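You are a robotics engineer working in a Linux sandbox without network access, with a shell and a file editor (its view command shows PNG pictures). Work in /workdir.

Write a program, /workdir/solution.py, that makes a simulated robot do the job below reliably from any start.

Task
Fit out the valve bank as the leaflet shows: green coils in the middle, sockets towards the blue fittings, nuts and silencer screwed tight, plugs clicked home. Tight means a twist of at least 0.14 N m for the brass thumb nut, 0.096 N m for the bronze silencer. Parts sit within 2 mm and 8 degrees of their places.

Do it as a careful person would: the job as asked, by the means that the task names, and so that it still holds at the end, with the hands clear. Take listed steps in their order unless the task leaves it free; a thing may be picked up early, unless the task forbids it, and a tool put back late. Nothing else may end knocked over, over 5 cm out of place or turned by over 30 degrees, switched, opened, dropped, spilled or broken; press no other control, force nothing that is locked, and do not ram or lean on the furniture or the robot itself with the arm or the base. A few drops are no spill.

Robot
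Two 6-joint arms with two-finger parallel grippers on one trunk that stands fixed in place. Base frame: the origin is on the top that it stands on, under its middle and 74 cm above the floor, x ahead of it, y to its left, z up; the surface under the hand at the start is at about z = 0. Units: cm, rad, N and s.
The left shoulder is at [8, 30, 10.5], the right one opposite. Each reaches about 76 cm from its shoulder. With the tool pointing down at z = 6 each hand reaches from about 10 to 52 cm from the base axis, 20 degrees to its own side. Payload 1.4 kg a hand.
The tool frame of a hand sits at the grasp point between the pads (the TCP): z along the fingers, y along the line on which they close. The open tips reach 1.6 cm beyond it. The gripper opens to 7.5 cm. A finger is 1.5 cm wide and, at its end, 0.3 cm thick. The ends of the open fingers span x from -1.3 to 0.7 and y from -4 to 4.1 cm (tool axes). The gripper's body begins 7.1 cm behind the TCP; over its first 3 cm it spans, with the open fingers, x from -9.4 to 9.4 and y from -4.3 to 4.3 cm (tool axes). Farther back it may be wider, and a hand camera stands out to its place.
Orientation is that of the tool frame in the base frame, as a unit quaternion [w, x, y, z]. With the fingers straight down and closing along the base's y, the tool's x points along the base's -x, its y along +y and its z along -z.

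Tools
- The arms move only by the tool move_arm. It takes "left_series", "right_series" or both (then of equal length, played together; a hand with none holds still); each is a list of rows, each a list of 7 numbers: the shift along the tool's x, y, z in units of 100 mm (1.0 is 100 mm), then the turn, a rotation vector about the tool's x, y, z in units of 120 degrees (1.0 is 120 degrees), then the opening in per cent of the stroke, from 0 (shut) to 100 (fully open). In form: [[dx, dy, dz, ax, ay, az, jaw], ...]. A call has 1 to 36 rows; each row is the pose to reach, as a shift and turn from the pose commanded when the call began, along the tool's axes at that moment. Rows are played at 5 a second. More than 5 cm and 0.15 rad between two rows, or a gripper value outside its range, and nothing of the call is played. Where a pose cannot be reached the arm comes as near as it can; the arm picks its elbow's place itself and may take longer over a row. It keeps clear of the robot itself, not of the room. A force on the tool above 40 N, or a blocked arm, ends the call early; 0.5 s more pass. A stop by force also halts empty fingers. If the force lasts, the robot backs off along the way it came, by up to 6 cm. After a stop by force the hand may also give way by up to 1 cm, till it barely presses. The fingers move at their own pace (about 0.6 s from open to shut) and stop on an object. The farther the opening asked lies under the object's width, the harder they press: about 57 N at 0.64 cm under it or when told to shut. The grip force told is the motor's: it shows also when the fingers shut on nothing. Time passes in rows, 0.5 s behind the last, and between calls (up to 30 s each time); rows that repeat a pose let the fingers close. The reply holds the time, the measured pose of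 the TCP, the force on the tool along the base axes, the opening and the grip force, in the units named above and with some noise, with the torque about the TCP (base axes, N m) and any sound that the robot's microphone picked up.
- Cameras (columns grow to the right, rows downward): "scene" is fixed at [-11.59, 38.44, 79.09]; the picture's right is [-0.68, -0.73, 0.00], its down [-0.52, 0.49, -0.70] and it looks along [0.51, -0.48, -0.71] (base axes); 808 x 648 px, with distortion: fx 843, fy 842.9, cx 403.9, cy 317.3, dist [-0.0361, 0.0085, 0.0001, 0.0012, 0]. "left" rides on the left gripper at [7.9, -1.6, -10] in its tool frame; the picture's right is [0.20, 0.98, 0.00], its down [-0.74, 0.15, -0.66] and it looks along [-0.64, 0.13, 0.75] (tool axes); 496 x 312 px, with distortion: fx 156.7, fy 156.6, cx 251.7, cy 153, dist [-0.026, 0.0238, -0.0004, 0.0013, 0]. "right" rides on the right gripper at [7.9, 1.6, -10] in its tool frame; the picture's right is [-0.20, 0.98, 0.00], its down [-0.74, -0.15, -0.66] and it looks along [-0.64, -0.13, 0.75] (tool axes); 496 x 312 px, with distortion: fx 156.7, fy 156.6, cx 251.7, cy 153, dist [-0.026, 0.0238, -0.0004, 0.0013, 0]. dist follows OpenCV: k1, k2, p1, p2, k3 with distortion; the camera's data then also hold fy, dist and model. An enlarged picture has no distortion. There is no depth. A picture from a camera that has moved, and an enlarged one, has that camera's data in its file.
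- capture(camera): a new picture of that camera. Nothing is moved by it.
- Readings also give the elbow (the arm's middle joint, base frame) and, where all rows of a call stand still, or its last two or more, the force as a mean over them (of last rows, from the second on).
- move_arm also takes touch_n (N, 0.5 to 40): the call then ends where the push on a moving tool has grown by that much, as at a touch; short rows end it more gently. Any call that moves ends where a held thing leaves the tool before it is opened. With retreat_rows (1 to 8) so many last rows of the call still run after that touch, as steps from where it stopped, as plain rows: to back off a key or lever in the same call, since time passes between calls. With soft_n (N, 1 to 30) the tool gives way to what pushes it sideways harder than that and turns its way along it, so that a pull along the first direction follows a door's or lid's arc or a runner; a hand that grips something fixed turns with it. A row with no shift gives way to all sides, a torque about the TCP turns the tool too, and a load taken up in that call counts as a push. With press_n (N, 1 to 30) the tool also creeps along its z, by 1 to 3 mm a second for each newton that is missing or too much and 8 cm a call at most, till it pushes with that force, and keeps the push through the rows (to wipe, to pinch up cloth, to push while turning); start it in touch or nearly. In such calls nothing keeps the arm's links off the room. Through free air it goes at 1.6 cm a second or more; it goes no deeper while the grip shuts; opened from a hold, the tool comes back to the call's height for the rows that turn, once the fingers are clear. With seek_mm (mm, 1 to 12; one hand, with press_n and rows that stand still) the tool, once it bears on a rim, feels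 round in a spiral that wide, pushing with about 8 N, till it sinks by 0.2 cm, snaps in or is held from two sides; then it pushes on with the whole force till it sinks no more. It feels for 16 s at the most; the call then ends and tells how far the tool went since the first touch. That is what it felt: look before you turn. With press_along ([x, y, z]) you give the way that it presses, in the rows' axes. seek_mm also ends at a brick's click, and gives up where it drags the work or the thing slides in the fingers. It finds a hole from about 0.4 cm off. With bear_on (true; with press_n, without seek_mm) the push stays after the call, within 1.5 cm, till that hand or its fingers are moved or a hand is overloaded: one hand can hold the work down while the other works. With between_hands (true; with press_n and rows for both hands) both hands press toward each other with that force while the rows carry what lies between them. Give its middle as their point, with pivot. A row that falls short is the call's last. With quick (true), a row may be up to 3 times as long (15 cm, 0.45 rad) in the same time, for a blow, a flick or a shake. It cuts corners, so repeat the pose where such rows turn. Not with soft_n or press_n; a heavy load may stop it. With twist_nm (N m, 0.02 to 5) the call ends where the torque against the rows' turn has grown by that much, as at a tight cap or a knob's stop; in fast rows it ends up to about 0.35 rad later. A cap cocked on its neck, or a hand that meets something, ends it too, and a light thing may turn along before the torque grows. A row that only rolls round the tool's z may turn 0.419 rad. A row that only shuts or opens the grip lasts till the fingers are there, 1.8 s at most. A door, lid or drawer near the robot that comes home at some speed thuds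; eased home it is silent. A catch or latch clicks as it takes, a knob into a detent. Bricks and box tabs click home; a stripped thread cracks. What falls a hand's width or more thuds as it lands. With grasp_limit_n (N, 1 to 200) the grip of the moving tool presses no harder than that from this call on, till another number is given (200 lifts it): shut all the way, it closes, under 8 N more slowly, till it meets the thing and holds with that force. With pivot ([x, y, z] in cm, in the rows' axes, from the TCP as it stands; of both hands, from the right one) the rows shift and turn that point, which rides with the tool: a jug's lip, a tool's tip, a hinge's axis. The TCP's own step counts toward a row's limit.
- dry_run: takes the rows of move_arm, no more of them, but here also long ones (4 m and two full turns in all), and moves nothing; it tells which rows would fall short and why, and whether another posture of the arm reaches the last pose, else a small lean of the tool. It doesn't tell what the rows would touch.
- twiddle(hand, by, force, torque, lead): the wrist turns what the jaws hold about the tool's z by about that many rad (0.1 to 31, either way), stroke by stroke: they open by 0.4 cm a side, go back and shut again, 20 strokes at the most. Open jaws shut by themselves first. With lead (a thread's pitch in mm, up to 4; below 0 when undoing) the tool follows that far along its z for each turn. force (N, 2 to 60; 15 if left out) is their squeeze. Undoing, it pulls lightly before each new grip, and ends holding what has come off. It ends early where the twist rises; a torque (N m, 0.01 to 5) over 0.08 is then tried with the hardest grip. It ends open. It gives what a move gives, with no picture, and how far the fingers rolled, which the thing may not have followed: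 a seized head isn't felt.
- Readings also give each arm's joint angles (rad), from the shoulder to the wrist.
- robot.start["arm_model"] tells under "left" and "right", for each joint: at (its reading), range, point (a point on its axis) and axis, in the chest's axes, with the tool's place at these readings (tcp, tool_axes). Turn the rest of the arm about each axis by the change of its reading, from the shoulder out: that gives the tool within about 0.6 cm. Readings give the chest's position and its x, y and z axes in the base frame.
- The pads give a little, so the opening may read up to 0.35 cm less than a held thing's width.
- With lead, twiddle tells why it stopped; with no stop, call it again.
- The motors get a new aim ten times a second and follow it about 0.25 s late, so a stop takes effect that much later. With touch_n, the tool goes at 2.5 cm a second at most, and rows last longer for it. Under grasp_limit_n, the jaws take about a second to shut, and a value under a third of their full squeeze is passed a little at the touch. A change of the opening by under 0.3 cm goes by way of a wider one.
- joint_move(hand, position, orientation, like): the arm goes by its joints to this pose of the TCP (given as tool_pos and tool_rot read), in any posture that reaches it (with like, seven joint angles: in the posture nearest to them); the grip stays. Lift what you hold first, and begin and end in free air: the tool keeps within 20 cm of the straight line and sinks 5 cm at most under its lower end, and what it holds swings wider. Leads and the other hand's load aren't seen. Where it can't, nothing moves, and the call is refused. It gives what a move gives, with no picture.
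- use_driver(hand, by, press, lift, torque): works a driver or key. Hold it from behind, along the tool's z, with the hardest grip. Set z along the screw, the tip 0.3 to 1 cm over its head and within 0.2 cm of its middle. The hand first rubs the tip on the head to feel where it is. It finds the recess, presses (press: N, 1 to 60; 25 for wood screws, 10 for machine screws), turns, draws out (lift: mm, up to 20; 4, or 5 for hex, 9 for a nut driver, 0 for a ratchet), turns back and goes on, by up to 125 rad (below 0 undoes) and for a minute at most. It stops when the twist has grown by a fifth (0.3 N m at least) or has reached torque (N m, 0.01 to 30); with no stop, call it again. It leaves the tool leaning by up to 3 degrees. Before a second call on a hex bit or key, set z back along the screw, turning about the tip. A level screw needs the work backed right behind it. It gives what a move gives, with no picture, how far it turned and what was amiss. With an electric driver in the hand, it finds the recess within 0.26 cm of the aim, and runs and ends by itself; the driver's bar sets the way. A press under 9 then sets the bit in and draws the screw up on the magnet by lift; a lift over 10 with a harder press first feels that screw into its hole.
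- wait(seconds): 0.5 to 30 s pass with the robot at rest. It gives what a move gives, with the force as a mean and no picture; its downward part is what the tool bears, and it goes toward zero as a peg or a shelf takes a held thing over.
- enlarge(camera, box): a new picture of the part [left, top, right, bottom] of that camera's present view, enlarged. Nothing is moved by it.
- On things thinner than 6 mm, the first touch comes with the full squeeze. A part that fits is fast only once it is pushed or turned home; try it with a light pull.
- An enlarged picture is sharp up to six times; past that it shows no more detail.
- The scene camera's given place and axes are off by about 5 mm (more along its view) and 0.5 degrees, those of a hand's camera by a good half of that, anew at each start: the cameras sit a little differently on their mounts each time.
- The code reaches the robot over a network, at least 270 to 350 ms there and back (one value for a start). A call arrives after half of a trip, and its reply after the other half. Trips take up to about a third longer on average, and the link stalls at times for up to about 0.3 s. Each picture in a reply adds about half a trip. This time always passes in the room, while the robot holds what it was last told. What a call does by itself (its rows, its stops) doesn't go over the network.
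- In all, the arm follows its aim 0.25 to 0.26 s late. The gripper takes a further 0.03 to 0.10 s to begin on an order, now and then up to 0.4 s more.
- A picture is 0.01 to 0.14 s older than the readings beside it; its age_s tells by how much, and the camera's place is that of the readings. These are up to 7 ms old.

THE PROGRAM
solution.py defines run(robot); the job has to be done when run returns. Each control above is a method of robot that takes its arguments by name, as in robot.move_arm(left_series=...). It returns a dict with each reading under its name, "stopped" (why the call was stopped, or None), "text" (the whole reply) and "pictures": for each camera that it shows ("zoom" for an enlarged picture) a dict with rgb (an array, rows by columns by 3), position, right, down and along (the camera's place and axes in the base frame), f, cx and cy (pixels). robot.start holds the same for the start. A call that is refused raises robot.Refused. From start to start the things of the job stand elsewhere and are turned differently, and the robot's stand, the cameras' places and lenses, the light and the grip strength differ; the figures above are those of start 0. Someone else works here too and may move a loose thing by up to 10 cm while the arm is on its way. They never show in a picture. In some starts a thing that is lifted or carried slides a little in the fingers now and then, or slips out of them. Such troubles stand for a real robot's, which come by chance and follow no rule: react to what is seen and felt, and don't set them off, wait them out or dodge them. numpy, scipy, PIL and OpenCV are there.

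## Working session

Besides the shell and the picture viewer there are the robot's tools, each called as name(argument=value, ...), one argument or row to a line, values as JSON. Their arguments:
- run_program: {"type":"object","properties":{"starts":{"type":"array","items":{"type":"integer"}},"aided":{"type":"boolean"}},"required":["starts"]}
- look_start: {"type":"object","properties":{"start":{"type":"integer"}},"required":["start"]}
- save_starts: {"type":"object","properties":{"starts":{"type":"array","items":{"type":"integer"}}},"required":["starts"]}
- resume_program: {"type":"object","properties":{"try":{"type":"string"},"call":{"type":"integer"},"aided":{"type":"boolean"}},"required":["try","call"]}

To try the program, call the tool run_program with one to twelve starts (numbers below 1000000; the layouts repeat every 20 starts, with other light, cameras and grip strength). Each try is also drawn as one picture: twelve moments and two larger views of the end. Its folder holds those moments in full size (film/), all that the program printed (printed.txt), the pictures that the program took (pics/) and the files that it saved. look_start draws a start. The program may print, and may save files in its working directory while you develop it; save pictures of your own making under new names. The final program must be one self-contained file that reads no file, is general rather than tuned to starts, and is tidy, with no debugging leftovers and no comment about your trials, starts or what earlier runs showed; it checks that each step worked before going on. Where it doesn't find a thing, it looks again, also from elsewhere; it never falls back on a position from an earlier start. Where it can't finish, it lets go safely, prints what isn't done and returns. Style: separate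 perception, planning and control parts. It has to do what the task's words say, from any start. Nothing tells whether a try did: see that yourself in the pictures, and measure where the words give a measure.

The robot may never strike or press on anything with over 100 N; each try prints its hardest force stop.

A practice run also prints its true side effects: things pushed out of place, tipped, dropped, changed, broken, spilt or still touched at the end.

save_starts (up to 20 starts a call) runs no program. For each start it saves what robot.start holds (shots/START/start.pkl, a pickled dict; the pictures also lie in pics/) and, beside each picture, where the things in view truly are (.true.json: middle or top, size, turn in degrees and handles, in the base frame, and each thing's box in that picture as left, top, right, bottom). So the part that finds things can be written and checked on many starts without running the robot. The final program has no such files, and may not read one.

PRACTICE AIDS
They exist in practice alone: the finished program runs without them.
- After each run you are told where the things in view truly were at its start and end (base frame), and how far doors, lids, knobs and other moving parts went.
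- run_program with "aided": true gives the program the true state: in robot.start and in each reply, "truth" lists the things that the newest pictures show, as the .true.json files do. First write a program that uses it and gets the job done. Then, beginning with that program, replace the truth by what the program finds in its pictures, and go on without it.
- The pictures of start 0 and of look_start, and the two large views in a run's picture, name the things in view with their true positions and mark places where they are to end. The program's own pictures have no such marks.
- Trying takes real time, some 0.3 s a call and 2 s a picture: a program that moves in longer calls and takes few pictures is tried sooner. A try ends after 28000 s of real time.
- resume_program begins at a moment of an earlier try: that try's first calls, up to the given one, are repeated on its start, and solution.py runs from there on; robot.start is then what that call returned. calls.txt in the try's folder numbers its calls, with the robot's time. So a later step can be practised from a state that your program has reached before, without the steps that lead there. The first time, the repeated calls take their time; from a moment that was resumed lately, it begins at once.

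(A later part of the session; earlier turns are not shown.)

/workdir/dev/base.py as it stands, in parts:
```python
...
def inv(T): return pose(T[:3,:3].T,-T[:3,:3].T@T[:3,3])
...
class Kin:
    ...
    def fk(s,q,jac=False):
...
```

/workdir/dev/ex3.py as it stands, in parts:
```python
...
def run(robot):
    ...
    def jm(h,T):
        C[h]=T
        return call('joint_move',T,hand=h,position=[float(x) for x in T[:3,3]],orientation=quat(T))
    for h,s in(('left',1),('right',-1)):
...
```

```bash
cd /workdir/dev; cat > p0_geom.py <<'E'
"""Fits out the valve bank: four coils, four thumb nuts, four plugs and the silencer, in the leaflet's order.

The file has five parts: geometry, shapes, perception, planning and control. Lengths are in cm, angles in rad,
and a pose is a 4 x 4 matrix.
"""
import itertools

import cv2
import numpy as np
from scipy.spatial import ConvexHull
from scipy.spatial.transform import Rotation

cv2.setNumThreads(1)

# ======================================================================================================================
# Geometry
# ======================================================================================================================

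DEG = np.pi / 180
X, Y, Z = np.eye(3)


def turn(vector):
    """The rotation matrix of a rotation vector."""
    return cv2.Rodrigues(np.asarray(vector, float))[0]


def turn_vector(rotation):
    return Rotation.from_matrix(rotation).as_rotvec()


def pose(rotation=np.eye(3), place=(0, 0, 0)):
    result = np.eye(4)
    result[:3, :3], result[:3, 3] = rotation, place
    return result


def shift(x=0.0, y=0.0, z=0.0):
    return pose(place=(x, y, z))


def spin(vector):
    return pose(turn(vector))


def inverse(frame):
    return pose(frame[:3, :3].T, -frame[:3, :3].T @ frame[:3, 3])


def apply(frame, points):
    return np.asarray(points, float) @ frame[:3, :3].T + frame[:3, 3]


def nudge(frame, step):
    """The frame shifted by step[:3] and turned about its own origin by step[3:], both along the outer axes."""
    return pose(turn(step[3:]) @ frame[:3, :3], frame[:3, 3] + step[:3])


def gap(to, start):
    """The step for which nudge(start, step) is `to`."""
    return np.r_[to[:3, 3] - start[:3, 3], turn_vector(to[:3, :3] @ start[:3, :3].T)]


def norm(vector):
    return float(np.linalg.norm(vector))


def unit(vectors):
    return vectors / np.maximum(np.linalg.norm(vectors, axis=-1, keepdims=True), 1e-9)


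def angle_between(a, b):
    return float(np.arccos(np.clip(unit(a) @ unit(b), -1, 1)))


def swing(a, b):
    """The smallest rotation that takes direction a to direction b."""
    axis = np.cross(a, b)
    if norm(axis) < 1e-6:
        axis = np.cross(a, X if abs(a[0]) < 0.9 else Y)
    return turn(unit(axis) * angle_between(a, b))


def heading(direction):
    return float(np.arctan2(direction[1], direction[0]))


def wrap(angle, period=2 * np.pi):
    return (angle + period / 2) % period - period / 2


def spread(places, turns, axes=np.eye(3)):
    """The information matrix of a pose with these standard deviations (cm, degrees) along the given axes."""
    basis = np.kron(np.eye(2), axes)
    return basis @ np.diag(np.r_[np.ones(3) * places, np.ones(3) * turns * DEG] ** -2.0) @ basis.T


E
cat > p1_shape.py <<'E'
# ======================================================================================================================
# Shapes
# ======================================================================================================================

class Shape:
    """A rigid thing: convex solids that fill and hide, and the lines on it that a camera sees."""

    def __init__(self, spacing):
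        self.spacing = spacing
        self.solids = []    # (corners, planes, colour)
        self.marks = []     # flat patches of another colour: (outline, normal, colour)
        self.limbs = []     # samples of turned surfaces: centre, axis, radius, slope
        self.points, self.tangents = [], []

    def solid(self, corners, colour=None):
        corners = np.asarray(corners, float)
        planes = np.unique(ConvexHull(corners).equations.round(5), axis=0)
        self.solids.append((corners, planes, colour))

    def line(self, start, end, spacing=None):
        start, end = np.asarray(start, float), np.asarray(end, float)
        count = max(2, round(norm(end - start) / (spacing or self.spacing)))
        for fraction in (np.arange(count) + 1.0) / (count + 1):
            self.points.append(start + fraction * (end - start))
            self.tangents.append(unit(end - start))

    def loop(self, corners, spacing=None):
        for start, end in zip(corners, np.roll(corners, -1, axis=0)):
            self.line(start, end, spacing)

    def circle(self, radius, height, frame=np.eye(4)):
        outline = ring(radius, height, int(np.clip(round(2 * np.pi * radius / self.spacing), 12, 40)))
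        self.points.extend(apply(frame, outline))
        self.tangents.extend(unit(np.cross(Z, outline)) @ frame[:3, :3].T)

    def prism(self, lower, upper, colour=None, lines="lower upper sides", spacing=None):
        self.solid(np.vstack([lower, upper]), colour)
        if "lower" in lines:
            self.loop(lower, spacing)
        if "upper" in lines:
            self.loop(upper, spacing)
        if "sides" in lines:
            for start, end in zip(lower, upper):
                self.line(start, end, spacing)

    def turned(self, profile, colour=None, circles=(), frame=np.eye(4)):
        """A convex body of revolution about the frame's z, from its (radius, height) profile."""
        self.solid(apply(frame, np.vstack([ring(radius, height, 14) for radius, height in profile])), colour)
        for index in circles:
            self.circle(*profile[index], frame)
        for (r0, h0), (r1, h1) in zip(profile, profile[1:]):
            count = int((h1 - h0) / min(self.spacing, 0.2))
            for fraction in (np.arange(count) + 1.0) / (count + 1):
                centre = apply(frame, Z * (h0 + fraction * (h1 - h0)))
                self.limbs.append(np.r_[centre, frame[:3, 2], r0 + fraction * (r1 - r0), (r1 - r0) / (h1 - h0)])

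    def finish(self):
        self.points, self.tangents = np.reshape(self.points, (-1, 3)), np.reshape(self.tangents, (-1, 3))
        self.limbs = np.reshape(self.limbs, (-1, 8))
        self.corners = np.vstack([corners for corners, _, _ in self.solids])
        self.planes = np.vstack([planes for _, planes, _ in self.solids])
        self.firsts = np.cumsum([0] + [len(planes) for _, planes, _ in self.solids[:-1]])
        self.middle = (self.corners.min(axis=0) + self.corners.max(axis=0)) / 2
        self.radius = np.linalg.norm(self.corners - self.middle, axis=1).max()
        return self

    def outline(self, eye):
        """All line samples, with those where the turned surfaces curve away from an eye at this place."""
        centre, axis, radius, slope = self.limbs[:, :3], self.limbs[:, 3:6], self.limbs[:, 6:7], self.limbs[:, 7:]
        along = np.sum((eye - centre) * axis, axis=1, keepdims=True)
        across = eye - centre - along * axis
        cosine = np.clip((radius + slope * along) / np.linalg.norm(across, axis=1, keepdims=True), -1, 1)
        points, tangents = [self.points], [self.tangents]
        for side in (-1, 1):
            out = cosine * unit(across) + side * np.sqrt(1 - cosine ** 2) * np.cross(axis, unit(across))
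            points.append(centre + radius * out * (np.abs(cosine) < 1))
            tangents.append(unit(axis + slope * out))
        return np.vstack(points), np.vstack(tangents)

    def hides(self, eye, points, margin=-0.025):
        """Which points lie, for this eye, in or behind the solids grown by the margin."""
        room = (margin - self.planes[:, 3] - self.planes[:, :3] @ eye).astype(np.float32)
        rate = (points - eye).astype(np.float32) @ self.planes[:, :3].T.astype(np.float32)
        reach = room / np.where(np.abs(rate) < 1e-6, np.float32(1e-6), rate)
        enters = np.maximum.reduceat(np.where(rate <= -1e-6, reach, np.float32(0)), self.firsts, axis=1)
        leaves = np.minimum.reduceat(np.where(rate > -1e-6, reach, np.float32(1)), self.firsts, axis=1)
        return (np.maximum(enters, 0) < np.minimum(leaves, 1)).any(axis=1)

    def distance(self, points):
        """How far points are from the solids, at the least; negative inside."""
        heights = points @ self.planes[:, :3].T + self.planes[:, 3]
        return np.maximum.reduceat(heights, self.firsts, axis=1).min(axis=1)


def ring(radius, height, count):
    angles = np.arange(count) * 2 * np.pi / count
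    return np.c_[radius * np.cos(angles), radius * np.sin(angles), np.full(count, float(height))]


def rectangle(x0, x1, y0, y1, z):
    return np.array([[x0, y0, z], [x1, y0, z], [x1, y1, z], [x0, y1, z]], float)


def square(half, z, x=0.0, y=0.0):
    return rectangle(x - half, x + half, y - half, y + half, z)


E
cat > p2_fit.py <<'E'
class Picture:
    """An undistorted picture. Its camera frame has x to the right, y down and z along the view."""

    def __init__(self, data):
        self.rgb = np.asarray(data["rgb"])
        self.size = np.array(self.rgb.shape[1::-1])
        self.focal, self.centre = data["f"], np.array([data["cx"], data["cy"]], float)
        axes = Rotation.from_matrix(np.array([data["right"], data["down"], data["along"]]).T).as_matrix()
        self.camera = pose(axes, data["position"])
        self.smooth = cv2.GaussianBlur(self.rgb.astype(np.float32), (0, 0), 0.7)

    def project(self, points):
        return self.focal * points[..., :2] / np.maximum(points[..., 2:], 0.3) + self.centre

    def ray(self, pixel):
        return np.r_[(np.asarray(pixel, float) - self.centre) / self.focal, 1.0]

    def shows(self, pixels, border=2):
        return ((pixels > border) & (pixels < self.size - 1 - border)).all(axis=-1)

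    def edge_profiles(self, pixels, normals, reach):
        """The contrast across lines through the pixels, for offsets from -reach to reach along the normals."""
        offsets = np.arange(-reach - 1, reach + 2)[None, :, None]
        colours = 0
        for sideways in (-1.3, 0, 1.3):
            grid = (pixels + sideways * normals[:, ::-1] * (1, -1))[:, None] + offsets * normals[:, None]
            colours = colours + cv2.remap(self.smooth, grid.astype(np.float32), None, cv2.INTER_LINEAR,
                                          borderMode=cv2.BORDER_REPLICATE) / 3
        change = colours[:, 2:] - colours[:, :-2]
        change -= 0.55 * change.mean(axis=2, keepdims=True)
        level = colours.mean(axis=(1, 2))[:, None]
        return np.linalg.norm(change, axis=2) / (2.0 + 0.035 * level)


def seen_lines(shape, frame, hiders=()):
    """The line samples of a shape at this pose in the camera frame that nothing hides, in the shape's own frame."""
    eye = inverse(frame)[:3, 3]
    points, tangents = shape.outline(eye)
    seen = (apply(frame, points)[:, 2] > 2) & ~shape.hides(eye, points)
    for other, other_frame, margin in hiders:
        into = inverse(other_frame)
        local = apply(into @ frame, points)
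        sight = unit(local - into[:3, 3])
        near = seen & (np.linalg.norm(np.cross(sight, other.middle - into[:3, 3]), axis=1) < other.radius + 2 * margin)
        if near.any():
            seen[near] = ~other.hides(into[:3, 3], local[near], margin)
    return points[seen], tangents[seen]


def image_lines(picture, frame, points, tangents):
    """Where line samples fall in a picture: pixels, normals, and which of them it shows well enough."""
    pixels = picture.project(apply(frame, points))
    along = picture.project(apply(frame, points + 0.01 * tangents)) - pixels
    size = picture.focal * 0.01 / np.maximum(apply(frame, points)[:, 2], 0.3)
    usable = picture.shows(pixels) & (np.linalg.norm(along, axis=1) > 0.3 * size)
    return pixels, unit(along)[:, ::-1] * (1, -1), usable


def find_edges(picture, pixels, normals, sigma):
    """For each line sample the offset to the likeliest edge, and how far that edge can be trusted (0 to 1)."""
    reach = int(2.2 * sigma + 2)
    contrast = picture.edge_profiles(pixels, normals, reach)
    middle = contrast[:, 1:-1]
    peaks = (middle >= contrast[:, :-2]) & (middle > contrast[:, 2:])
    offsets = np.arange(1 - reach, reach)
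    merit = peaks * middle / (middle + 2.5) * np.exp(-0.5 * (offsets / (sigma + 0.5)) ** 2)
    rows, best = np.arange(len(pixels)), merit.argmax(axis=1)
    before, peak, after = (contrast[rows, best + step] for step in range(3))
    fine = np.clip(0.5 * (before - after) / np.minimum(before - 2 * peak + after, -1e-6), -0.5, 0.5)
    return offsets[best] + fine, peaks[rows, best] * np.clip((peak - 0.35) / 0.9, 0, 1)


class Fit:
    """A pose found from edges, with the share of the lines that have an edge under them and its information."""

    def __init__(self, frame, support=0.0, count=0, information=np.zeros((6, 6))):
        self.frame, self.support, self.count, self.information = frame, support, count, information


def fit_edges(shape, frame, pictures, prior, information, hiders=(), search=0.3):
    """Refines a pose in the camera frame so that the shape's lines lie on the edges of pictures from one place.

    The pose is drawn towards `prior` by `information`; `search` is how far off the lines may be at first (cm).
    """
    result = Fit(frame)
    for stage, share in enumerate((1, 0.7, 0.5, 0.3, 0.2, 0.1, 0.05, 0)):
        if stage % 3 == 0:
            points, tangents = seen_lines(shape, frame, hiders)
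        if len(points) < 8:
            return Fit(frame)
        distance = np.median(apply(frame, points)[:, 2])
        matches = []
        for picture in pictures:
            pixels, normals, usable = image_lines(picture, frame, points, tangents)
            if usable.any():
                sigma = float(np.clip(share * search * picture.focal / distance, 0.9, 16))
                offsets, trust = find_edges(picture, pixels[usable], normals[usable], sigma)
                edges = pixels[usable] + offsets[:, None] * normals[usable]
                matches.append((picture, points[usable], edges, normals[usable], trust, sigma))
        if not matches:
            return Fit(frame)
        for _ in range(3):
            normal, pull, hits = np.zeros((6, 6)), np.zeros(6), []
            for picture, where, edges, normals, trust, sigma in matches:
                place = apply(frame, where)
                misses = np.sum((edges - picture.project(place)) * normals, axis=1)
                slopes = np.c_[normals, -np.sum(normals * place[:, :2], axis=1) / place[:, 2]]
                slopes *= picture.focal / place[:, 2:]
                slopes = np.c_[slopes, np.cross(place - frame[:3, 3], slopes)]
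                weights = trust / (1 + (misses / (0.75 * sigma)) ** 2) ** 2 / (1.0 + sigma) ** 2
                normal += slopes.T @ (slopes * weights[:, None])
                pull += slopes.T @ (weights * misses)
                hits.append(trust * np.exp(-0.5 * (misses / 0.9) ** 2))
            frame = nudge(frame, np.linalg.solve(normal + information, pull + information @ gap(prior, frame)))
        hits = np.concatenate(hits)
        result = Fit(frame, float(hits.mean()), len(hits), normal)
    return result


def search_edges(shape, frame, picture, hiders, turn_range, roll_range, scales):
    """Poses near `frame`, best first, whose lines lie on many edges, for a camera that may point a little elsewhere."""
    points, tangents = seen_lines(shape, frame, hiders)
    _, normals, usable = image_lines(picture, frame, points, tangents)
    if usable.sum() < 20:
        return []
    keep = np.flatnonzero(usable)[::1 + usable.sum() // 350]
    place, bins = apply(frame, points[keep]), np.round(np.arctan2(*normals[keep].T[::-1]) / np.pi * 8).astype(int) % 8
    across, down = (cv2.Sobel(picture.smooth, -1, *order) / 4 for order in ((1, 0), (0, 1)))
    level = 2.0 + 0.035 * picture.smooth.mean(axis=2)
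    maps = np.array([np.linalg.norm(np.cos(a) * across + np.sin(a) * down, axis=2) / level
                     for a in np.arange(8) * np.pi / 8], np.float32)
    maps = np.clip(maps - 0.5 * np.roll(maps, 4, axis=0) - 0.7, 0, 2)
    maps = np.array([cv2.GaussianBlur(one, (0, 0), 1.0) - cv2.GaussianBlur(one, (0, 0), 6) for one in maps])
    maps[:, [0, -1]], maps[:, :, [0, -1]] = 0, 0
    step, centre, found = 1.6 / picture.focal, np.median(place, axis=0), []
    steps = np.arange(-int(turn_range / step), int(turn_range / step) + 1) * step
    pans = Rotation.from_rotvec([(a, b, 0) for a in steps for b in steps]).as_matrix().astype(np.float32)
    for roll in np.arange(-roll_range, roll_range + 1e-6, 1.5 * DEG):
        for scale in scales:
            change = pose(turn(unit(centre) * roll), centre * scale)
            moved = np.swapaxes(pans @ apply(change, place).T.astype(np.float32), 1, 2)
            pixels = np.clip(picture.project(moved) + 0.5, 0, picture.size - 1).astype(int)
            scores = maps[bins, pixels[..., 1], pixels[..., 0]].mean(axis=1)
            found.append((scores.max(), pose(pans[scores.argmax()]) @ change @ frame))
    return [frame for _, frame in sorted(found, key=lambda one: -one[0])]


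E
cat > par.py <<'E'
# parametric models, for measuring only
exec(open('p0_geom.py').read()+open('p1_shape.py').read()+open('p2_fit.py').read())
import pickle,json,glob
np.set_printoptions(precision=2,suppress=True,linewidth=170)
MAN=dict(top=3.9,hx=3.75,hy=13.0,sx=1.72,s0=10.4,pitch=5.2,sr=.5,sh=2.85,tr=.4,th=3.95,tip=4.1,tipr=.3,px=1.68,py=-10.65,pr=.53,
 rx0=-2.05,rx1=-.85,ry=1.73,rw=.17,rh=.35,lx0=-2.7,lx1=-1.5,ly0=-12.45,ly1=-8.45,fz=3.2,fr=.55,f1=.85,f2=1.25,br=.57,fh=.3,
 frx=4.65,fry=13.9,frz=2.4,bx0=-7.5,bx1=18.5,by=27.5,bz=1.5,kx0=-7.0,kx1=-5.3,ky=4.5)
def manifold(p):
    g=type('P',(),p);s=Shape(.25)
    s.prism(rectangle(-g.hx,g.hx,-g.hy,g.hy,1.5),rectangle(-g.hx,g.hx,-g.hy,g.hy,g.top),None,'upper',.52)
    for i in range(4):
        y=g.s0-i*g.pitch;F=shift(g.sx,y,g.top)
        s.turned([(g.sr,0),(g.sr,g.sh)],None,[0],F)
        s.turned([(g.tr,g.sh+.15),(g.tr,g.th),(g.tipr,g.tip)],None,[2],F)
        for k in(-1,1):
            c=y+k*g.ry
            s.solid([[x,c+a,g.top+b] for x in(g.rx0,g.rx1) for a,b in((-g.rw,0),(g.rw,0),(0,g.rh))])
            for a in(-g.rw,g.rw): s.line([g.rx0,c+a,g.top],[g.rx1,c+a,g.top],.27)
            s.line([g.rx0,c-g.rw,g.top],[g.rx0,c+g.rw,g.top])
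            s.line([g.rx1,c-g.rw,g.top],[g.rx1,c,g.top+g.rh]);s.line([g.rx1,c+g.rw,g.top],[g.rx1,c,g.top+g.rh])
        F=shift(-g.hx,y,g.fz)@spin([0,-np.pi/2,0])
        s.turned([(g.fr,0),(g.fr,g.f1)],None,[],F);s.turned([(g.br,g.f1),(g.br,g.f2)],None,[0,1],F);s.circle(g.fh,g.f2,F)
    s.circle(g.pr,g.top,shift(g.px,g.py));s.loop(rectangle(g.lx0,g.lx1,g.ly0,g.ly1,g.top),.27)
    s.prism(rectangle(-g.frx,g.frx,-g.fry,g.fry,1.5),rectangle(-g.frx,g.frx,-g.fry,g.fry,g.frz),None,'upper',.8)
    s.prism(rectangle(g.bx0,g.bx1,-g.by,g.by,0),rectangle(g.bx0,g.bx1,-g.by,g.by,g.bz),None,'upper',1.0)
    s.loop(rectangle(g.kx0,g.kx1,-g.ky,g.ky,1.5),.4)
    return s.finish()
def draw(pic,items,k=1,hiders=(),gam=1):
    im=cv2.resize(np.uint8(255*(pic.rgb[...,::-1]/255.)**gam),None,fx=k,fy=k,interpolation=cv2.INTER_CUBIC)
    for sh,fr in items:
        P,T=seen_lines(sh,fr,hiders)
        a=(pic.project(apply(fr,P-.04*T))+.5)*k-.5;b=(pic.project(apply(fr,P+.04*T))+.5)*k-.5
        for u,v in zip(a,b):
            if abs(u).max()<5000: cv2.line(im,tuple((u*16).astype(int)),tuple((v*16).astype(int)),(255,0,255),1,cv2.LINE_AA,4)
    return im
def bundle(build,par,free,obs,sig=(3,2,1.5,1,1),prior=.3):
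    """obs: [frame, pictures, hiders]; refines frames and dims"""
    par=dict(par);p0=dict(par)
    for sg in sig:
        base=build(par);alts=[];
        for k in free:
            for e in(1e-3,-1e-3):
                a=build({**par,k:par[k]+e})
                if len(a.points)==len(base.points) and len(a.limbs)==len(base.limbs): break
            alts.append((a,e))
        n=len(free);H=np.eye(n)/prior**2;b=np.array([(p0[k]-par[k])/prior**2 for k in free]);keep=[];sup=[]
        for o in obs:
            fr,pics,hid=o[:3];eye=inverse(fr)[:3,3];P,T=base.outline(eye)
            S=seen_lines(base,fr,hid)[0];ss={tuple(x) for x in S};vis=np.array([tuple(x) in ss for x in P])
            dP=[(a.outline(eye)[0]-P)/e for a,e in alts];A=np.zeros((n+6,n+6));g=np.zeros(n+6)
            for pic in pics:
                px,nn,us=image_lines(pic,fr,P,T);us&=vis
                if not us.any():continue
                off,tr=find_edges(pic,px[us],nn[us],sg);pl=apply(fr,P[us]);nn=nn[us]
                sl=np.c_[nn,-np.sum(nn*pl[:,:2],1)/pl[:,2]]*pic.focal/pl[:,2:]
                J=np.c_[np.array([np.sum(sl*(d[us]@fr[:3,:3].T),1) for d in dP]).T.reshape(len(sl),n),sl,np.cross(pl-fr[:3,3],sl)]
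                w=tr/(1+(off/(.75*sg))**2)**2;A+=J.T@(J*w[:,None]);g+=J.T@(w*off);sup+=list(tr*np.exp(-.5*(off/.9)**2))
            I=o[4] if len(o)>3 else spread(2,10);A[n:,n:]+=I
            if len(o)>3: g[n:]+=I@gap(o[3],fr)
            Ci=np.linalg.inv(A[n:,n:]);H+=A[:n,:n]-A[:n,n:]@Ci@A[n:,:n];b+=g[:n]-A[:n,n:]@Ci@g[n:];keep.append((Ci,A[n:,:n],g[n:]))
        d=np.linalg.solve(H,b) if n else np.zeros(0)
        for k,x in zip(free,d): par[k]+=x
        for o,(Ci,B,g) in zip(obs,keep): o[0]=nudge(o[0],Ci@(g-B@d))
    sd=np.sqrt(np.diag(np.linalg.inv(H)))
    print('support %.2f'%np.mean(sup),' '.join('%s=%.3f%s'%(k,par[k],'?' if s>.02 else '') for k,s in zip(free,sd)))
    return par
def read_pose(r,h):
    w,x,y,z=r[h+'_tool_rot']
    return pose(Rotation.from_quat([x,y,z,w]).as_matrix(),r[h+'_tool_pos'])
def hand_obs(s):
    L=pickle.load(open(f'../runs/007_start{s}/log.pkl','rb'));out=[]
    for i,(n,k,r,tag) in enumerate(L):
        if n=='enlarge' and k['box'][0]==0:
            out.append((tag,L[i-1][2],[Picture(r['pictures']['zoom']),Picture(L[i+1][2]['pictures']['zoom'])]))
    return L[0][2],out
E
cat > an4.py <<'E'
from par import *
import time
M=manifold(MAN);print(len(M.points),len(M.planes))
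st,ob=hand_obs(8);B=shift(30.3,2.5,0);ims=[]
for i in(0,1,23,30):
    h,r,pics=ob[i];fr=inverse(pics[0].camera)@B;t=time.time()
    c=search_edges(M,fr,pics[0],(),7*DEG,6*DEG,(-.05,0,.05));t1=time.time()
    fs=[fit_edges(M,x,pics,fr,spread(2,8),(),.25) for x in c[:3]];f=max(fs,key=lambda f:f.support)
    cam=B@inverse(f.frame);g=gap(cam,pics[0].camera);print(h,[round(f.support,2) for f in fs],g[:3],g[3:]/DEG,t1-t,time.time()-t1, gap(inverse(read_pose(r,h))@pics[0].camera,np.eye(4)))
    ims.append(np.hstack([draw(p,[(M,f.frame)],1.6) for p in pics]))
cv2.imwrite('../v/a.png',np.vstack([ims[0],ims[3]]))
E
python3 an4.py
```

```text
859 370
left [0.66, 0.66, 0.65] [-0.87 -0.49 -0.58] [-2.41 -1.99 -1.2 ] 0.1548786163330078 0.13438725471496582 [  7.86  -1.64 -10.04  -0.6   -0.49   1.3 ]
left [0.76, 0.76, 0.74] [-0.79 -0.38 -0.58] [-2.29 -2.19 -1.07] 0.12418293952941895 0.10692381858825684 [  7.84  -1.64 -10.04  -0.6   -0.49   1.3 ]
right [0.61, 0.61, 0.61] [-0.08 -0.66 -0.01] [-0.89  0.26  2.38] 0.13410496711730957 0.12378406524658203 [ 7.87  1.6  -9.96 -0.51 -0.63  1.69]
right [0.63, 0.63, 0.64] [-0.06 -0.6   0.06] [-0.94  0.49  2.51] 0.14603662490844727 0.14211678504943848 [  7.88   1.64 -10.01  -0.51  -0.63   1.69]
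```

View /workdir/v/a.png

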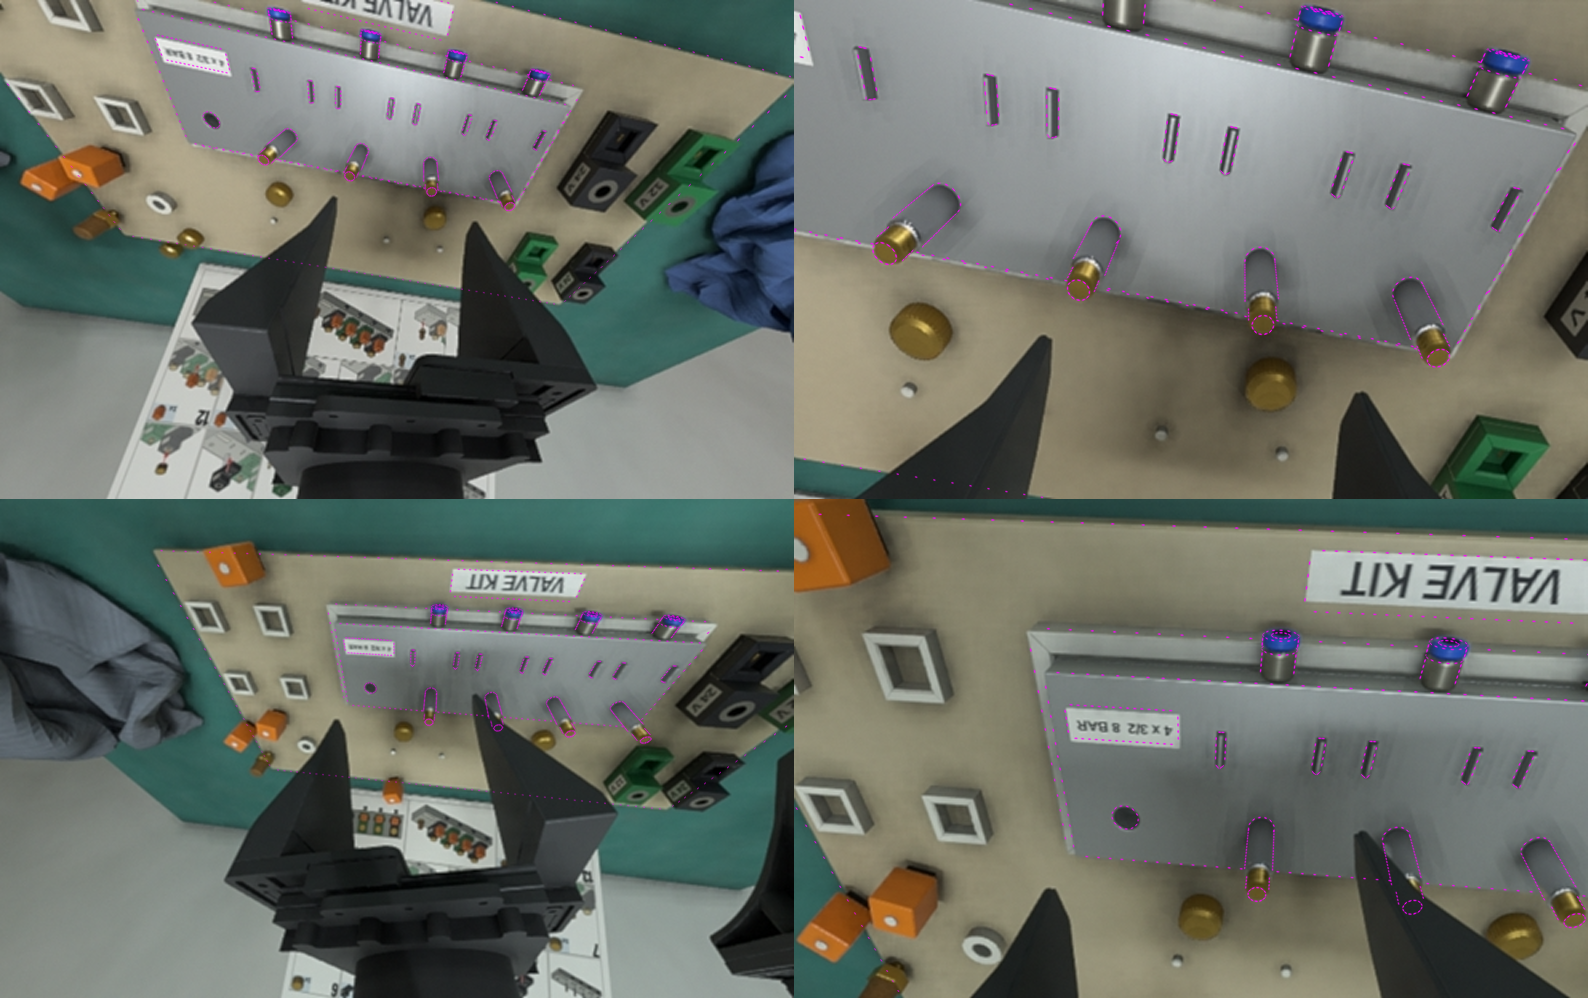

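```bash
cd /workdir/dev; cat > an5.py <<'E'
from par import *
M=manifold(MAN);obs=[];meta=[]
for s,B in((8,shift(30.4,2.5,0)),(9,shift(25.4,2.5,0)),(14,shift(30.4,2.5,0))):
  st,ob=hand_obs(s)
  for h,r,pics in ob:
    fr=inverse(pics[0].camera)@B
    c=search_edges(M,fr,pics[0],(),7*DEG,6*DEG,(-.05,0,.05))
    if not c: continue
    f=max([fit_edges(M,x,pics,fr,spread(2,8),(),.25) for x in c[:2]],key=lambda f:f.support)
    if f.support>.4: obs.append([f.frame,pics,()]);meta.append((s,h,r,pics[0].camera,B,st))
print(len(obs))
free=[k for k in MAN if k not in('pitch','bz')]
p=bundle(manifold,MAN,free,obs,sig=(3,2,1.5,1,1,1))
pickle.dump((p,[(o[0],)+m[:5]+({k:v for k,v in m[5].items() if k!='pictures'},) for o,m in zip(obs,meta)]),open('man.pkl','wb'))
E
time python3 an5.py
```

```text
132
support 0.78 top=3.979 hx=3.746 hy=12.984 sx=1.725 s0=10.399 sr=0.496 sh=2.850? tr=0.388 th=3.950? tip=4.038 tipr=0.287 px=1.694 py=-10.588 pr=0.507 rx0=-2.085 rx1=-0.865 ry=1.729 rw=0.179 rh=0.356 lx0=-2.584 lx1=-1.367 ly0=-12.432 ly1=-8.406 fz=3.358 fr=0.549 f1=0.964 f2=1.348 br=0.502 fh=0.314 frx=4.607 fry=13.859 frz=2.638 bx0=-7.509 bx1=18.363 by=27.373 kx0=-6.994 kx1=-5.576 ky=4.508
real	0m45.032s
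user	1m19.914s
sys	0m1.654s
```

```bash
cd /workdir/dev; export OPENBLAS_NUM_THREADS=1; cat > an6.py <<'E'
from par import *
from base import Kin
from scipy.optimize import least_squares
p,ob=pickle.load(open('man.pkl','rb'))
for s in(8,9,14):
 for h in('left','right'):
  o=[x for x in ob if x[1]==s and x[2]==h];K=Kin(o[0][6],h)
  true=[x[5]@inverse(x[0]) for x in o];rd=[x[4] for x in o];tool=[read_pose(x[3],h) for x in o]
  q=np.array([np.array(x[3][h+'_joint angles'])[K.J] for x in o])
  mounts=[inverse(t)@c for t,c in zip(tool,rd)];mount=nudge(mounts[0],np.mean([gap(m,mounts[0]) for m in mounts],0))
  E=np.array([gap(t@inverse(mount),c@inverse(mount)) for t,c in zip(true,rd)]);E[:,3:]/=DEG
  print(s,h,'tcp err mean',E.mean(0),'sd',E.std(0))
  FJ=[K.fk(x,True) for x in q]
  def feats(i):
    T,J,P=FJ[i];tau=np.zeros(6)
    for m,c,upto in((1.4,(P[1]+P[2])/2,2),(1.0,(P[2]+P[3])/2,3),(.4,P[4],4),(1.0,apply(T,[0.5,0,-12]),6)):
        for j in range(upto): tau[j]+=J[3:,j]@np.cross(c-P[j],[0,0,-9.81*m])/100
    return tau
  tau=np.array([feats(i) for i in range(len(o))])
  def res(x,mode):
    out=[]
    for i in range(len(o)):
        dq=x[:6]+(x[12:18]*tau[i] if mode>0 else 0)+(x[24:30]*(q[i]-q.mean(0)) if mode>2 else 0)
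        F=K.fk(q[i]+dq)@inverse(FJ[i][0])
        c=nudge(np.eye(4),x[18:24]*(mode>1))@F@rd[i]@nudge(np.eye(4),x[6:12])
        g=gap(true[i]@inverse(mount),c@inverse(mount));out.append(g*[20,20,20,300,300,300])
    return np.r_[np.ravel(out),x[:6]/.05,x[6:9]/.3,x[9:12]/.006,x[12:18]/.02,x[18:21]/.5,x[21:24]/.02,x[24:30]/.02]
  for mode in(0,1,2,3):
    f=least_squares(res,np.zeros(30),args=(mode,),loss='soft_l1');r=f.fun[:6*len(o)].reshape(-1,6)/[2,2,2,300*DEG,300*DEG,300*DEG];x=f.x
    print('  ',mode,'res mm/deg',r.std(0),'off',x[:6]/DEG,'mount',x[6:9],x[9:12]/DEG,*(['c',x[12:18]/DEG] if mode==1 else []),*(['base',x[18:21],x[21:24]/DEG] if mode==2 else []))
    if mode==2 and s==8 and h=='left':
        dq=np.diff(q,axis=0,prepend=q[:1])
        for i in range(len(o)):
            g=f.fun[6*i:6*i+6]/[20,20,20,300,300,300];print('      ',np.linalg.solve(FJ[i][1],g)/DEG,np.sign(dq[i]).astype(int),tau[i,3:])
E
python3 an6.py
```

```text
8 left tcp err mean [-0.37 -1.   -0.2  -2.08 -1.5  -1.1 ] sd [0.22 0.18 0.22 0.18 0.56 0.19]
   0 res mm/deg [0.74 2.37 2.28 0.41 0.17 0.14] off [ 0.85 -0.99  2.64 -3.91 -0.96 -0.2 ] mount [ 0.03 -0.   -0.49] [-0.24 -0.09 -0.09]
   1 res mm/deg [0.71 2.3  1.33 0.35 0.25 0.11] off [ 0.87 -3.25  1.38 -3.23 -0.75 -0.12] mount [-0.12 -0.17 -0.14] [-0.26 -0.09 -0.03] c [ 0.    0.25  0.22  0.12 -0.85  0.91]
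   2 res mm/deg [0.44 0.43 0.23 0.06 0.08 0.1 ] off [ 0.62  1.01  0.69 -3.72 -1.93 -1.3 ] mount [-0.17 -0.   -0.  ] [0.18 0.03 0.11] base [-0.4   0.04 -0.  ] [ 0.3  -1.36  1.08]
       [ 0.17 -0.05  0.05 -0.06 -0.06  0.02] [0 0 0 0 0 0] [-0.22  0.28 -0.01]
       [ 0.07  0.    0.02  0.01 -0.04  0.06] [-1  1 -1  1  0 -1] [-0.25  0.25 -0.  ]
       [ 0.02  0.01 -0.   -0.02 -0.01 -0.06] [-1  1 -1  1  1 -1] [-0.3   0.17 -0.  ]
       [-0.13  0.02 -0.01  0.01  0.01 -0.06] [ 1 -1  1 -1  0  1] [-0.3   0.18 -0.  ]
       [ 0.01 -0.01  0.02  0.01  0.05  0.07] [ 1 -1  1 -1  1  1] [ 0.3   0.46 -0.05]
       [-0.08 -0.05  0.08 -0.05 -0.06  0.01] [ 1 -1  1 -1  1 -1] [ 0.16  0.37 -0.05]
       [-0.06  0.02  0.03 -0.12 -0.03 -0.08] [ 1  1 -1 -1 -1  1] [ 0.62  0.42 -0.11]
       [ 0.01 -0.07  0.09 -0.03  0.08  0.  ] [-1  1 -1  1 -1 -1] [-0.14  0.11  0.  ]
       [ 0.09  0.06 -0.1   0.06  0.14 -0.06] [ 1  1 -1 -1 -1  1] [-0.1   0.22 -0.06]
       [ 0.1   0.17 -0.26  0.16 -0.19 -0.1 ] [ 1  1 -1  1  1  1] [-0.18  0.07  0.11]
       [-0.08 -0.02  0.    0.03 -0.07  0.08] [-1 -1  1 -1 -1 -1] [ 0.03 -0.19  0.09]
       [ 0.05  0.1  -0.21  0.21 -0.03 -0.02] [-1 -1  1  1 -1  1] [ 0.23  0.47 -0.04]
       [-0.12 -0.08  0.25 -0.26  0.01 -0.05] [ 1 -1  1 -1 -1 -1] [ 0.02  0.28 -0.08]
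       [-0.25  0.09 -0.17  0.16 -0.2  -0.07] [ 1  1 -1  1  1  1] [ 0.26  0.41 -0.05]
       [-0.05  0.04 -0.05  0.   -0.02 -0.01] [ 1 -1  1  1 -1 -1] [-0.04  0.33  0.  ]
       [-0.15  0.16 -0.26  0.12  0.02 -0.05] [ 1  1 -1  1 -1 -1] [-0.23  0.18  0.03]
       [-0.05 -0.04  0.06 -0.1   0.04  0.09] [-1 -1  1 -1 -1  1] [-0.36  0.23  0.03]
       [-0.04 -0.03 -0.04  0.07 -0.1  -0.02] [-1 -1  1  1 -1  1] [-0.09  0.46  0.05]
       [ 0.01  0.02 -0.01  0.01  0.03 -0.  ] [ 1  1 -1 -1  1 -1] [ 0.35  0.43 -0.1 ]
       [ 0.15 -0.   -0.07  0.07  0.15  0.13] [-1 -1  1  1 -1  1] [0.05 0.48 0.02]
       [ 0.06  0.1  -0.18  0.16 -0.07 -0.  ] [ 1  1 -1 -1  1 -1] [-0.04  0.26 -0.01]
       [ 0.06  0.02 -0.02  0.03  0.12 -0.07] [-1 -1  1  1 -1  1] [0.03 0.47 0.  ]
   3 res mm/deg [0.44 0.42 0.19 0.06 0.06 0.09] off [ 0.5   0.87  0.66 -3.35 -1.84 -1.29] mount [-0.18 -0.05  0.05] [ 0.13 -0.01  0.07]
8 right tcp err mean [ 0.01 -0.43 -0.   -1.04  0.52  2.53] sd [0.17 0.09 0.11 0.39 0.35 0.12]
   0 res mm/deg [0.67 0.89 0.77 0.18 0.12 0.13] off [-0.    0.86 -0.57  0.83  0.56 -2.57] mount [-0.17  0.19 -0.17] [0.23 0.27 0.23]
   1 res mm/deg [0.6  0.71 0.7  0.15 0.13 0.11] off [-0.07  1.1  -2.36  1.32  0.68 -2.63] mount [-0.13  0.03 -0.09] [0.41 0.33 0.25] c [-0.   -0.03  0.27  0.66  0.1   0.45]
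   2 res mm/deg [0.56 0.58 0.26 0.07 0.1  0.11] off [-0.78  0.49 -0.36  0.79 -0.09 -2.71] mount [-0.2   0.07 -0.19] [0.6  0.24 0.23] base [ 0.26  0.09 -0.14] [-0.05 -0.94  0.64]
   3 res mm/deg [0.57 0.56 0.24 0.07 0.1  0.11] off [-0.89  0.82 -0.43  0.75 -0.07 -2.71] mount [-0.19  0.03 -0.12] [0.48 0.27 0.24]
9 left tcp err mean [-0.21 -0.06 -0.22 -0.16 -0.08  2.07] sd [0.11 0.15 0.1  0.43 0.42 0.22]
   0 res mm/deg [0.78 1.78 0.98 0.41 0.26 0.23] off [-0.03 -0.17  1.06 -0.67 -0.19  2.1 ] mount [-0.06  0.   -0.15] [-0.32  0.11  0.09]
   1 res mm/deg [0.81 1.78 0.56 0.41 0.27 0.23] off [-0.04 -0.95  3.09 -0.66 -0.21  2.07] mount [-0.1  -0.01 -0.11] [-0.17  0.18  0.16] c [-0.    0.08 -0.43  0.65  0.26  0.2 ]
   2 res mm/deg [0.74 1.26 0.31 0.32 0.26 0.22] off [ 0.07  1.53  0.7  -1.07 -0.73  1.78] mount [-0.04 -0.18  0.08] [0.08 0.33 0.2 ] base [-0.1   0.22  0.43] [-0.15 -0.99  0.36]
   3 res mm/deg [0.73 1.17 0.28 0.3  0.26 0.26] off [-0.2   0.69  0.88 -0.23 -0.7   1.8 ] mount [-0.03 -0.25  0.18] [-0.    0.27  0.16]
9 right tcp err mean [-0.16 -0.12  0.01  1.5   0.76 -4.11] sd [0.09 0.2  0.13 0.54 0.6  0.26]
   0 res mm/deg [1.05 2.08 1.34 0.37 0.33 0.19] off [-0.5  -0.49  0.65 -0.2  -1.24  3.69] mount [-0.27  0.03  0.08] [-0.02  0.05  0.2 ]
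   1 res mm/deg [1.01 2.12 0.54 0.37 0.36 0.18] off [-0.56 -1.54  1.56 -0.09 -1.29  3.68] mount [-0.24 -0.09  0.12] [ 0.22 -0.04  0.08] c [ 0.    0.12 -0.23  0.83  0.72  0.51]
   2 res mm/deg [0.43 2.04 0.5  0.34 0.32 0.18] off [ 0.02  0.31 -0.2  -0.47 -1.3   4.05] mount [-0.2  -0.1   0.12] [ 0.35 -0.07  0.04] base [-0.01 -0.46  0.34] [ 0.21 -0.32 -0.22]
   3 res mm/deg [0.42 2.05 0.5  0.34 0.31 0.17] off [-0.03  0.14 -0.59  0.25 -1.34  4.09] mount [-0.2  -0.11  0.19] [ 0.19 -0.04  0.07]
14 left tcp err mean [ 0.28  1.27 -0.45  3.21  3.37 -1.38] sd [0.23 0.28 0.23 0.64 0.5  0.1 ]
   0 res mm/deg [1.28 3.58 1.64 0.27 0.3  0.11] off [-1.44  2.07 -0.75  3.18  0.61 -2.77] mount [-0.27  0.43  0.08] [ 0.25 -0.15 -0.05]
   1 res mm/deg [1.2  3.66 0.94 0.25 0.31 0.11] off [-1.47  3.28 -4.87  3.95  0.57 -2.79] mount [-0.24  0.18  0.26] [ 0.2  -0.2  -0.09] c [ 0.   -0.14  0.68 -0.29  0.15 -0.05]
   2 res mm/deg [0.48 0.81 0.71 0.13 0.2  0.1 ] off [-1.38 -0.53 -0.08  4.24  0.13 -1.21] mount [-0.19 -0.2  -0.01] [ 0.   -0.03  0.04] base [ 1.19  0.27 -0.34] [ 0.04 -0.07 -1.51]
   3 res mm/deg [0.46 0.8  0.7  0.11 0.18 0.11] off [-1.39 -0.44 -0.56  4.94  0.15 -1.21] mount [-0.19 -0.21  0.04] [-0.1  -0.04  0.03]
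14 right tcp err mean [ 0.32 -0.14 -0.56 -2.21 -0.67  1.99] sd [0.09 0.1  0.1  0.21 0.38 0.18]
   0 res mm/deg [0.85 0.67 0.7  0.19 0.09 0.13] off [ 0.53  0.83  0.15 -0.01  1.94 -1.55] mount [0.19 0.19 0.05] [ 0.07  0.01 -0.08]
   1 res mm/deg [0.84 0.66 0.6  0.16 0.08 0.13] off [ 0.52  0.78 -1.95  0.25  2.08 -1.56] mount [0.2  0.09 0.1 ] [ 0.24  0.02 -0.07] c [-0.    0.01  0.38  0.06 -0.    0.42]
   2 res mm/deg [0.68 0.59 0.24 0.09 0.06 0.12] off [-0.06  0.15 -0.19  0.62  1.5  -1.51] mount [0.13 0.07 0.1 ] [ 0.32 -0.05 -0.11] base [ 0.2   0.14 -0.37] [ 0.06 -0.72  0.64]
   3 res mm/deg [0.67 0.56 0.24 0.08 0.07 0.12] off [-0.08 -0.24  0.15  0.73  1.54 -1.47] mount [0.13 0.04 0.15] [ 0.26  0.01 -0.06]
```

```bash
cd /workdir/dev; export OPENBLAS_NUM_THREADS=1; cat > an7.py <<'E'
from par import *
def tri(s,i,h,pts):
    st,o=pickle.load(open(f'../runs/006_start{s}/log.pkl','rb'));p=Picture(o[i][2]);C=inverse(read_pose(st,h))@p.camera
    for name,u,v,ax,val in pts:
        d=C[:3,:3]@p.ray((u,v));print(' ',name,C[:3,3]+d*(val-C[ax,3])/d[ax])
tri(0,9,'right',[('far tip-',497,367,1,-3.75),('far tip+',548,392,1,-3.75),('far top+',594,92,1,-3.75),('far edge-',392,122,1,-3.75),('near tip-',222,548,1,3.9),('near tip+',272,574,1,3.75),('near top in',282,262,1,3.75),('near top in-',78,128,1,3.75)])
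tri(15,8,'left',[('far tip+',1082-808,412,1,3.75),('far tip-',1130-808,402,1,3.75),('far top+',1077-808,122,1,3.75),('far edge-',1270-808,177,1,3.75),('near tip+',1294-808,580,1,-3.75),('near top',1320-808,262,1,-3.75),('near top-',1525-808,187,1,-3.75)])
st,ob=hand_obs(9)
g=lambda p,k:cv2.resize(np.uint8(255*(p.rgb[...,::-1]/255.)**.55),None,fx=k,fy=k,interpolation=cv2.INTER_CUBIC)
st,o=pickle.load(open(f'../runs/006_start17/log.pkl','rb'));st0,o0=pickle.load(open(f'../runs/006_start0/log.pkl','rb'));st1,o1=pickle.load(open(f'../runs/006_start15/log.pkl','rb'))
f=lambda z:cv2.resize(g(Picture(z),1),(744,597))
cv2.imwrite('../v/a.png',np.vstack([np.hstack([g(ob[0][2][0],1.5),g(ob[4][2][0],1.5)]),np.hstack([f(o0[10][2]),f(o1[9][2])])]))
E
python3 an7.py
```

```text
  far tip- [-0.53 -3.75  0.17]
  far tip+ [ 0.74 -3.75  0.1 ]
  far top+ [ 0.97 -3.75 -6.74]
  far edge- [-3.62 -3.75 -3.93]
  near tip- [-0.63  3.9   0.46]
  near tip+ [0.49 3.75 0.53]
  near top in [ 0.15  3.75 -6.28]
  near top in- [-4.85  3.75 -6.72]
  far tip+ [0.67 3.75 0.55]
  far tip- [-0.62  3.75  0.78]
  far top+ [ 0.75  3.75 -6.43]
  far edge- [-4.41  3.75 -3.46]
  near tip+ [ 0.78 -3.75  0.91]
  near top [ 0.31 -3.75 -6.4 ]
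  near top- [-5.05 -3.75 -6.31]
```

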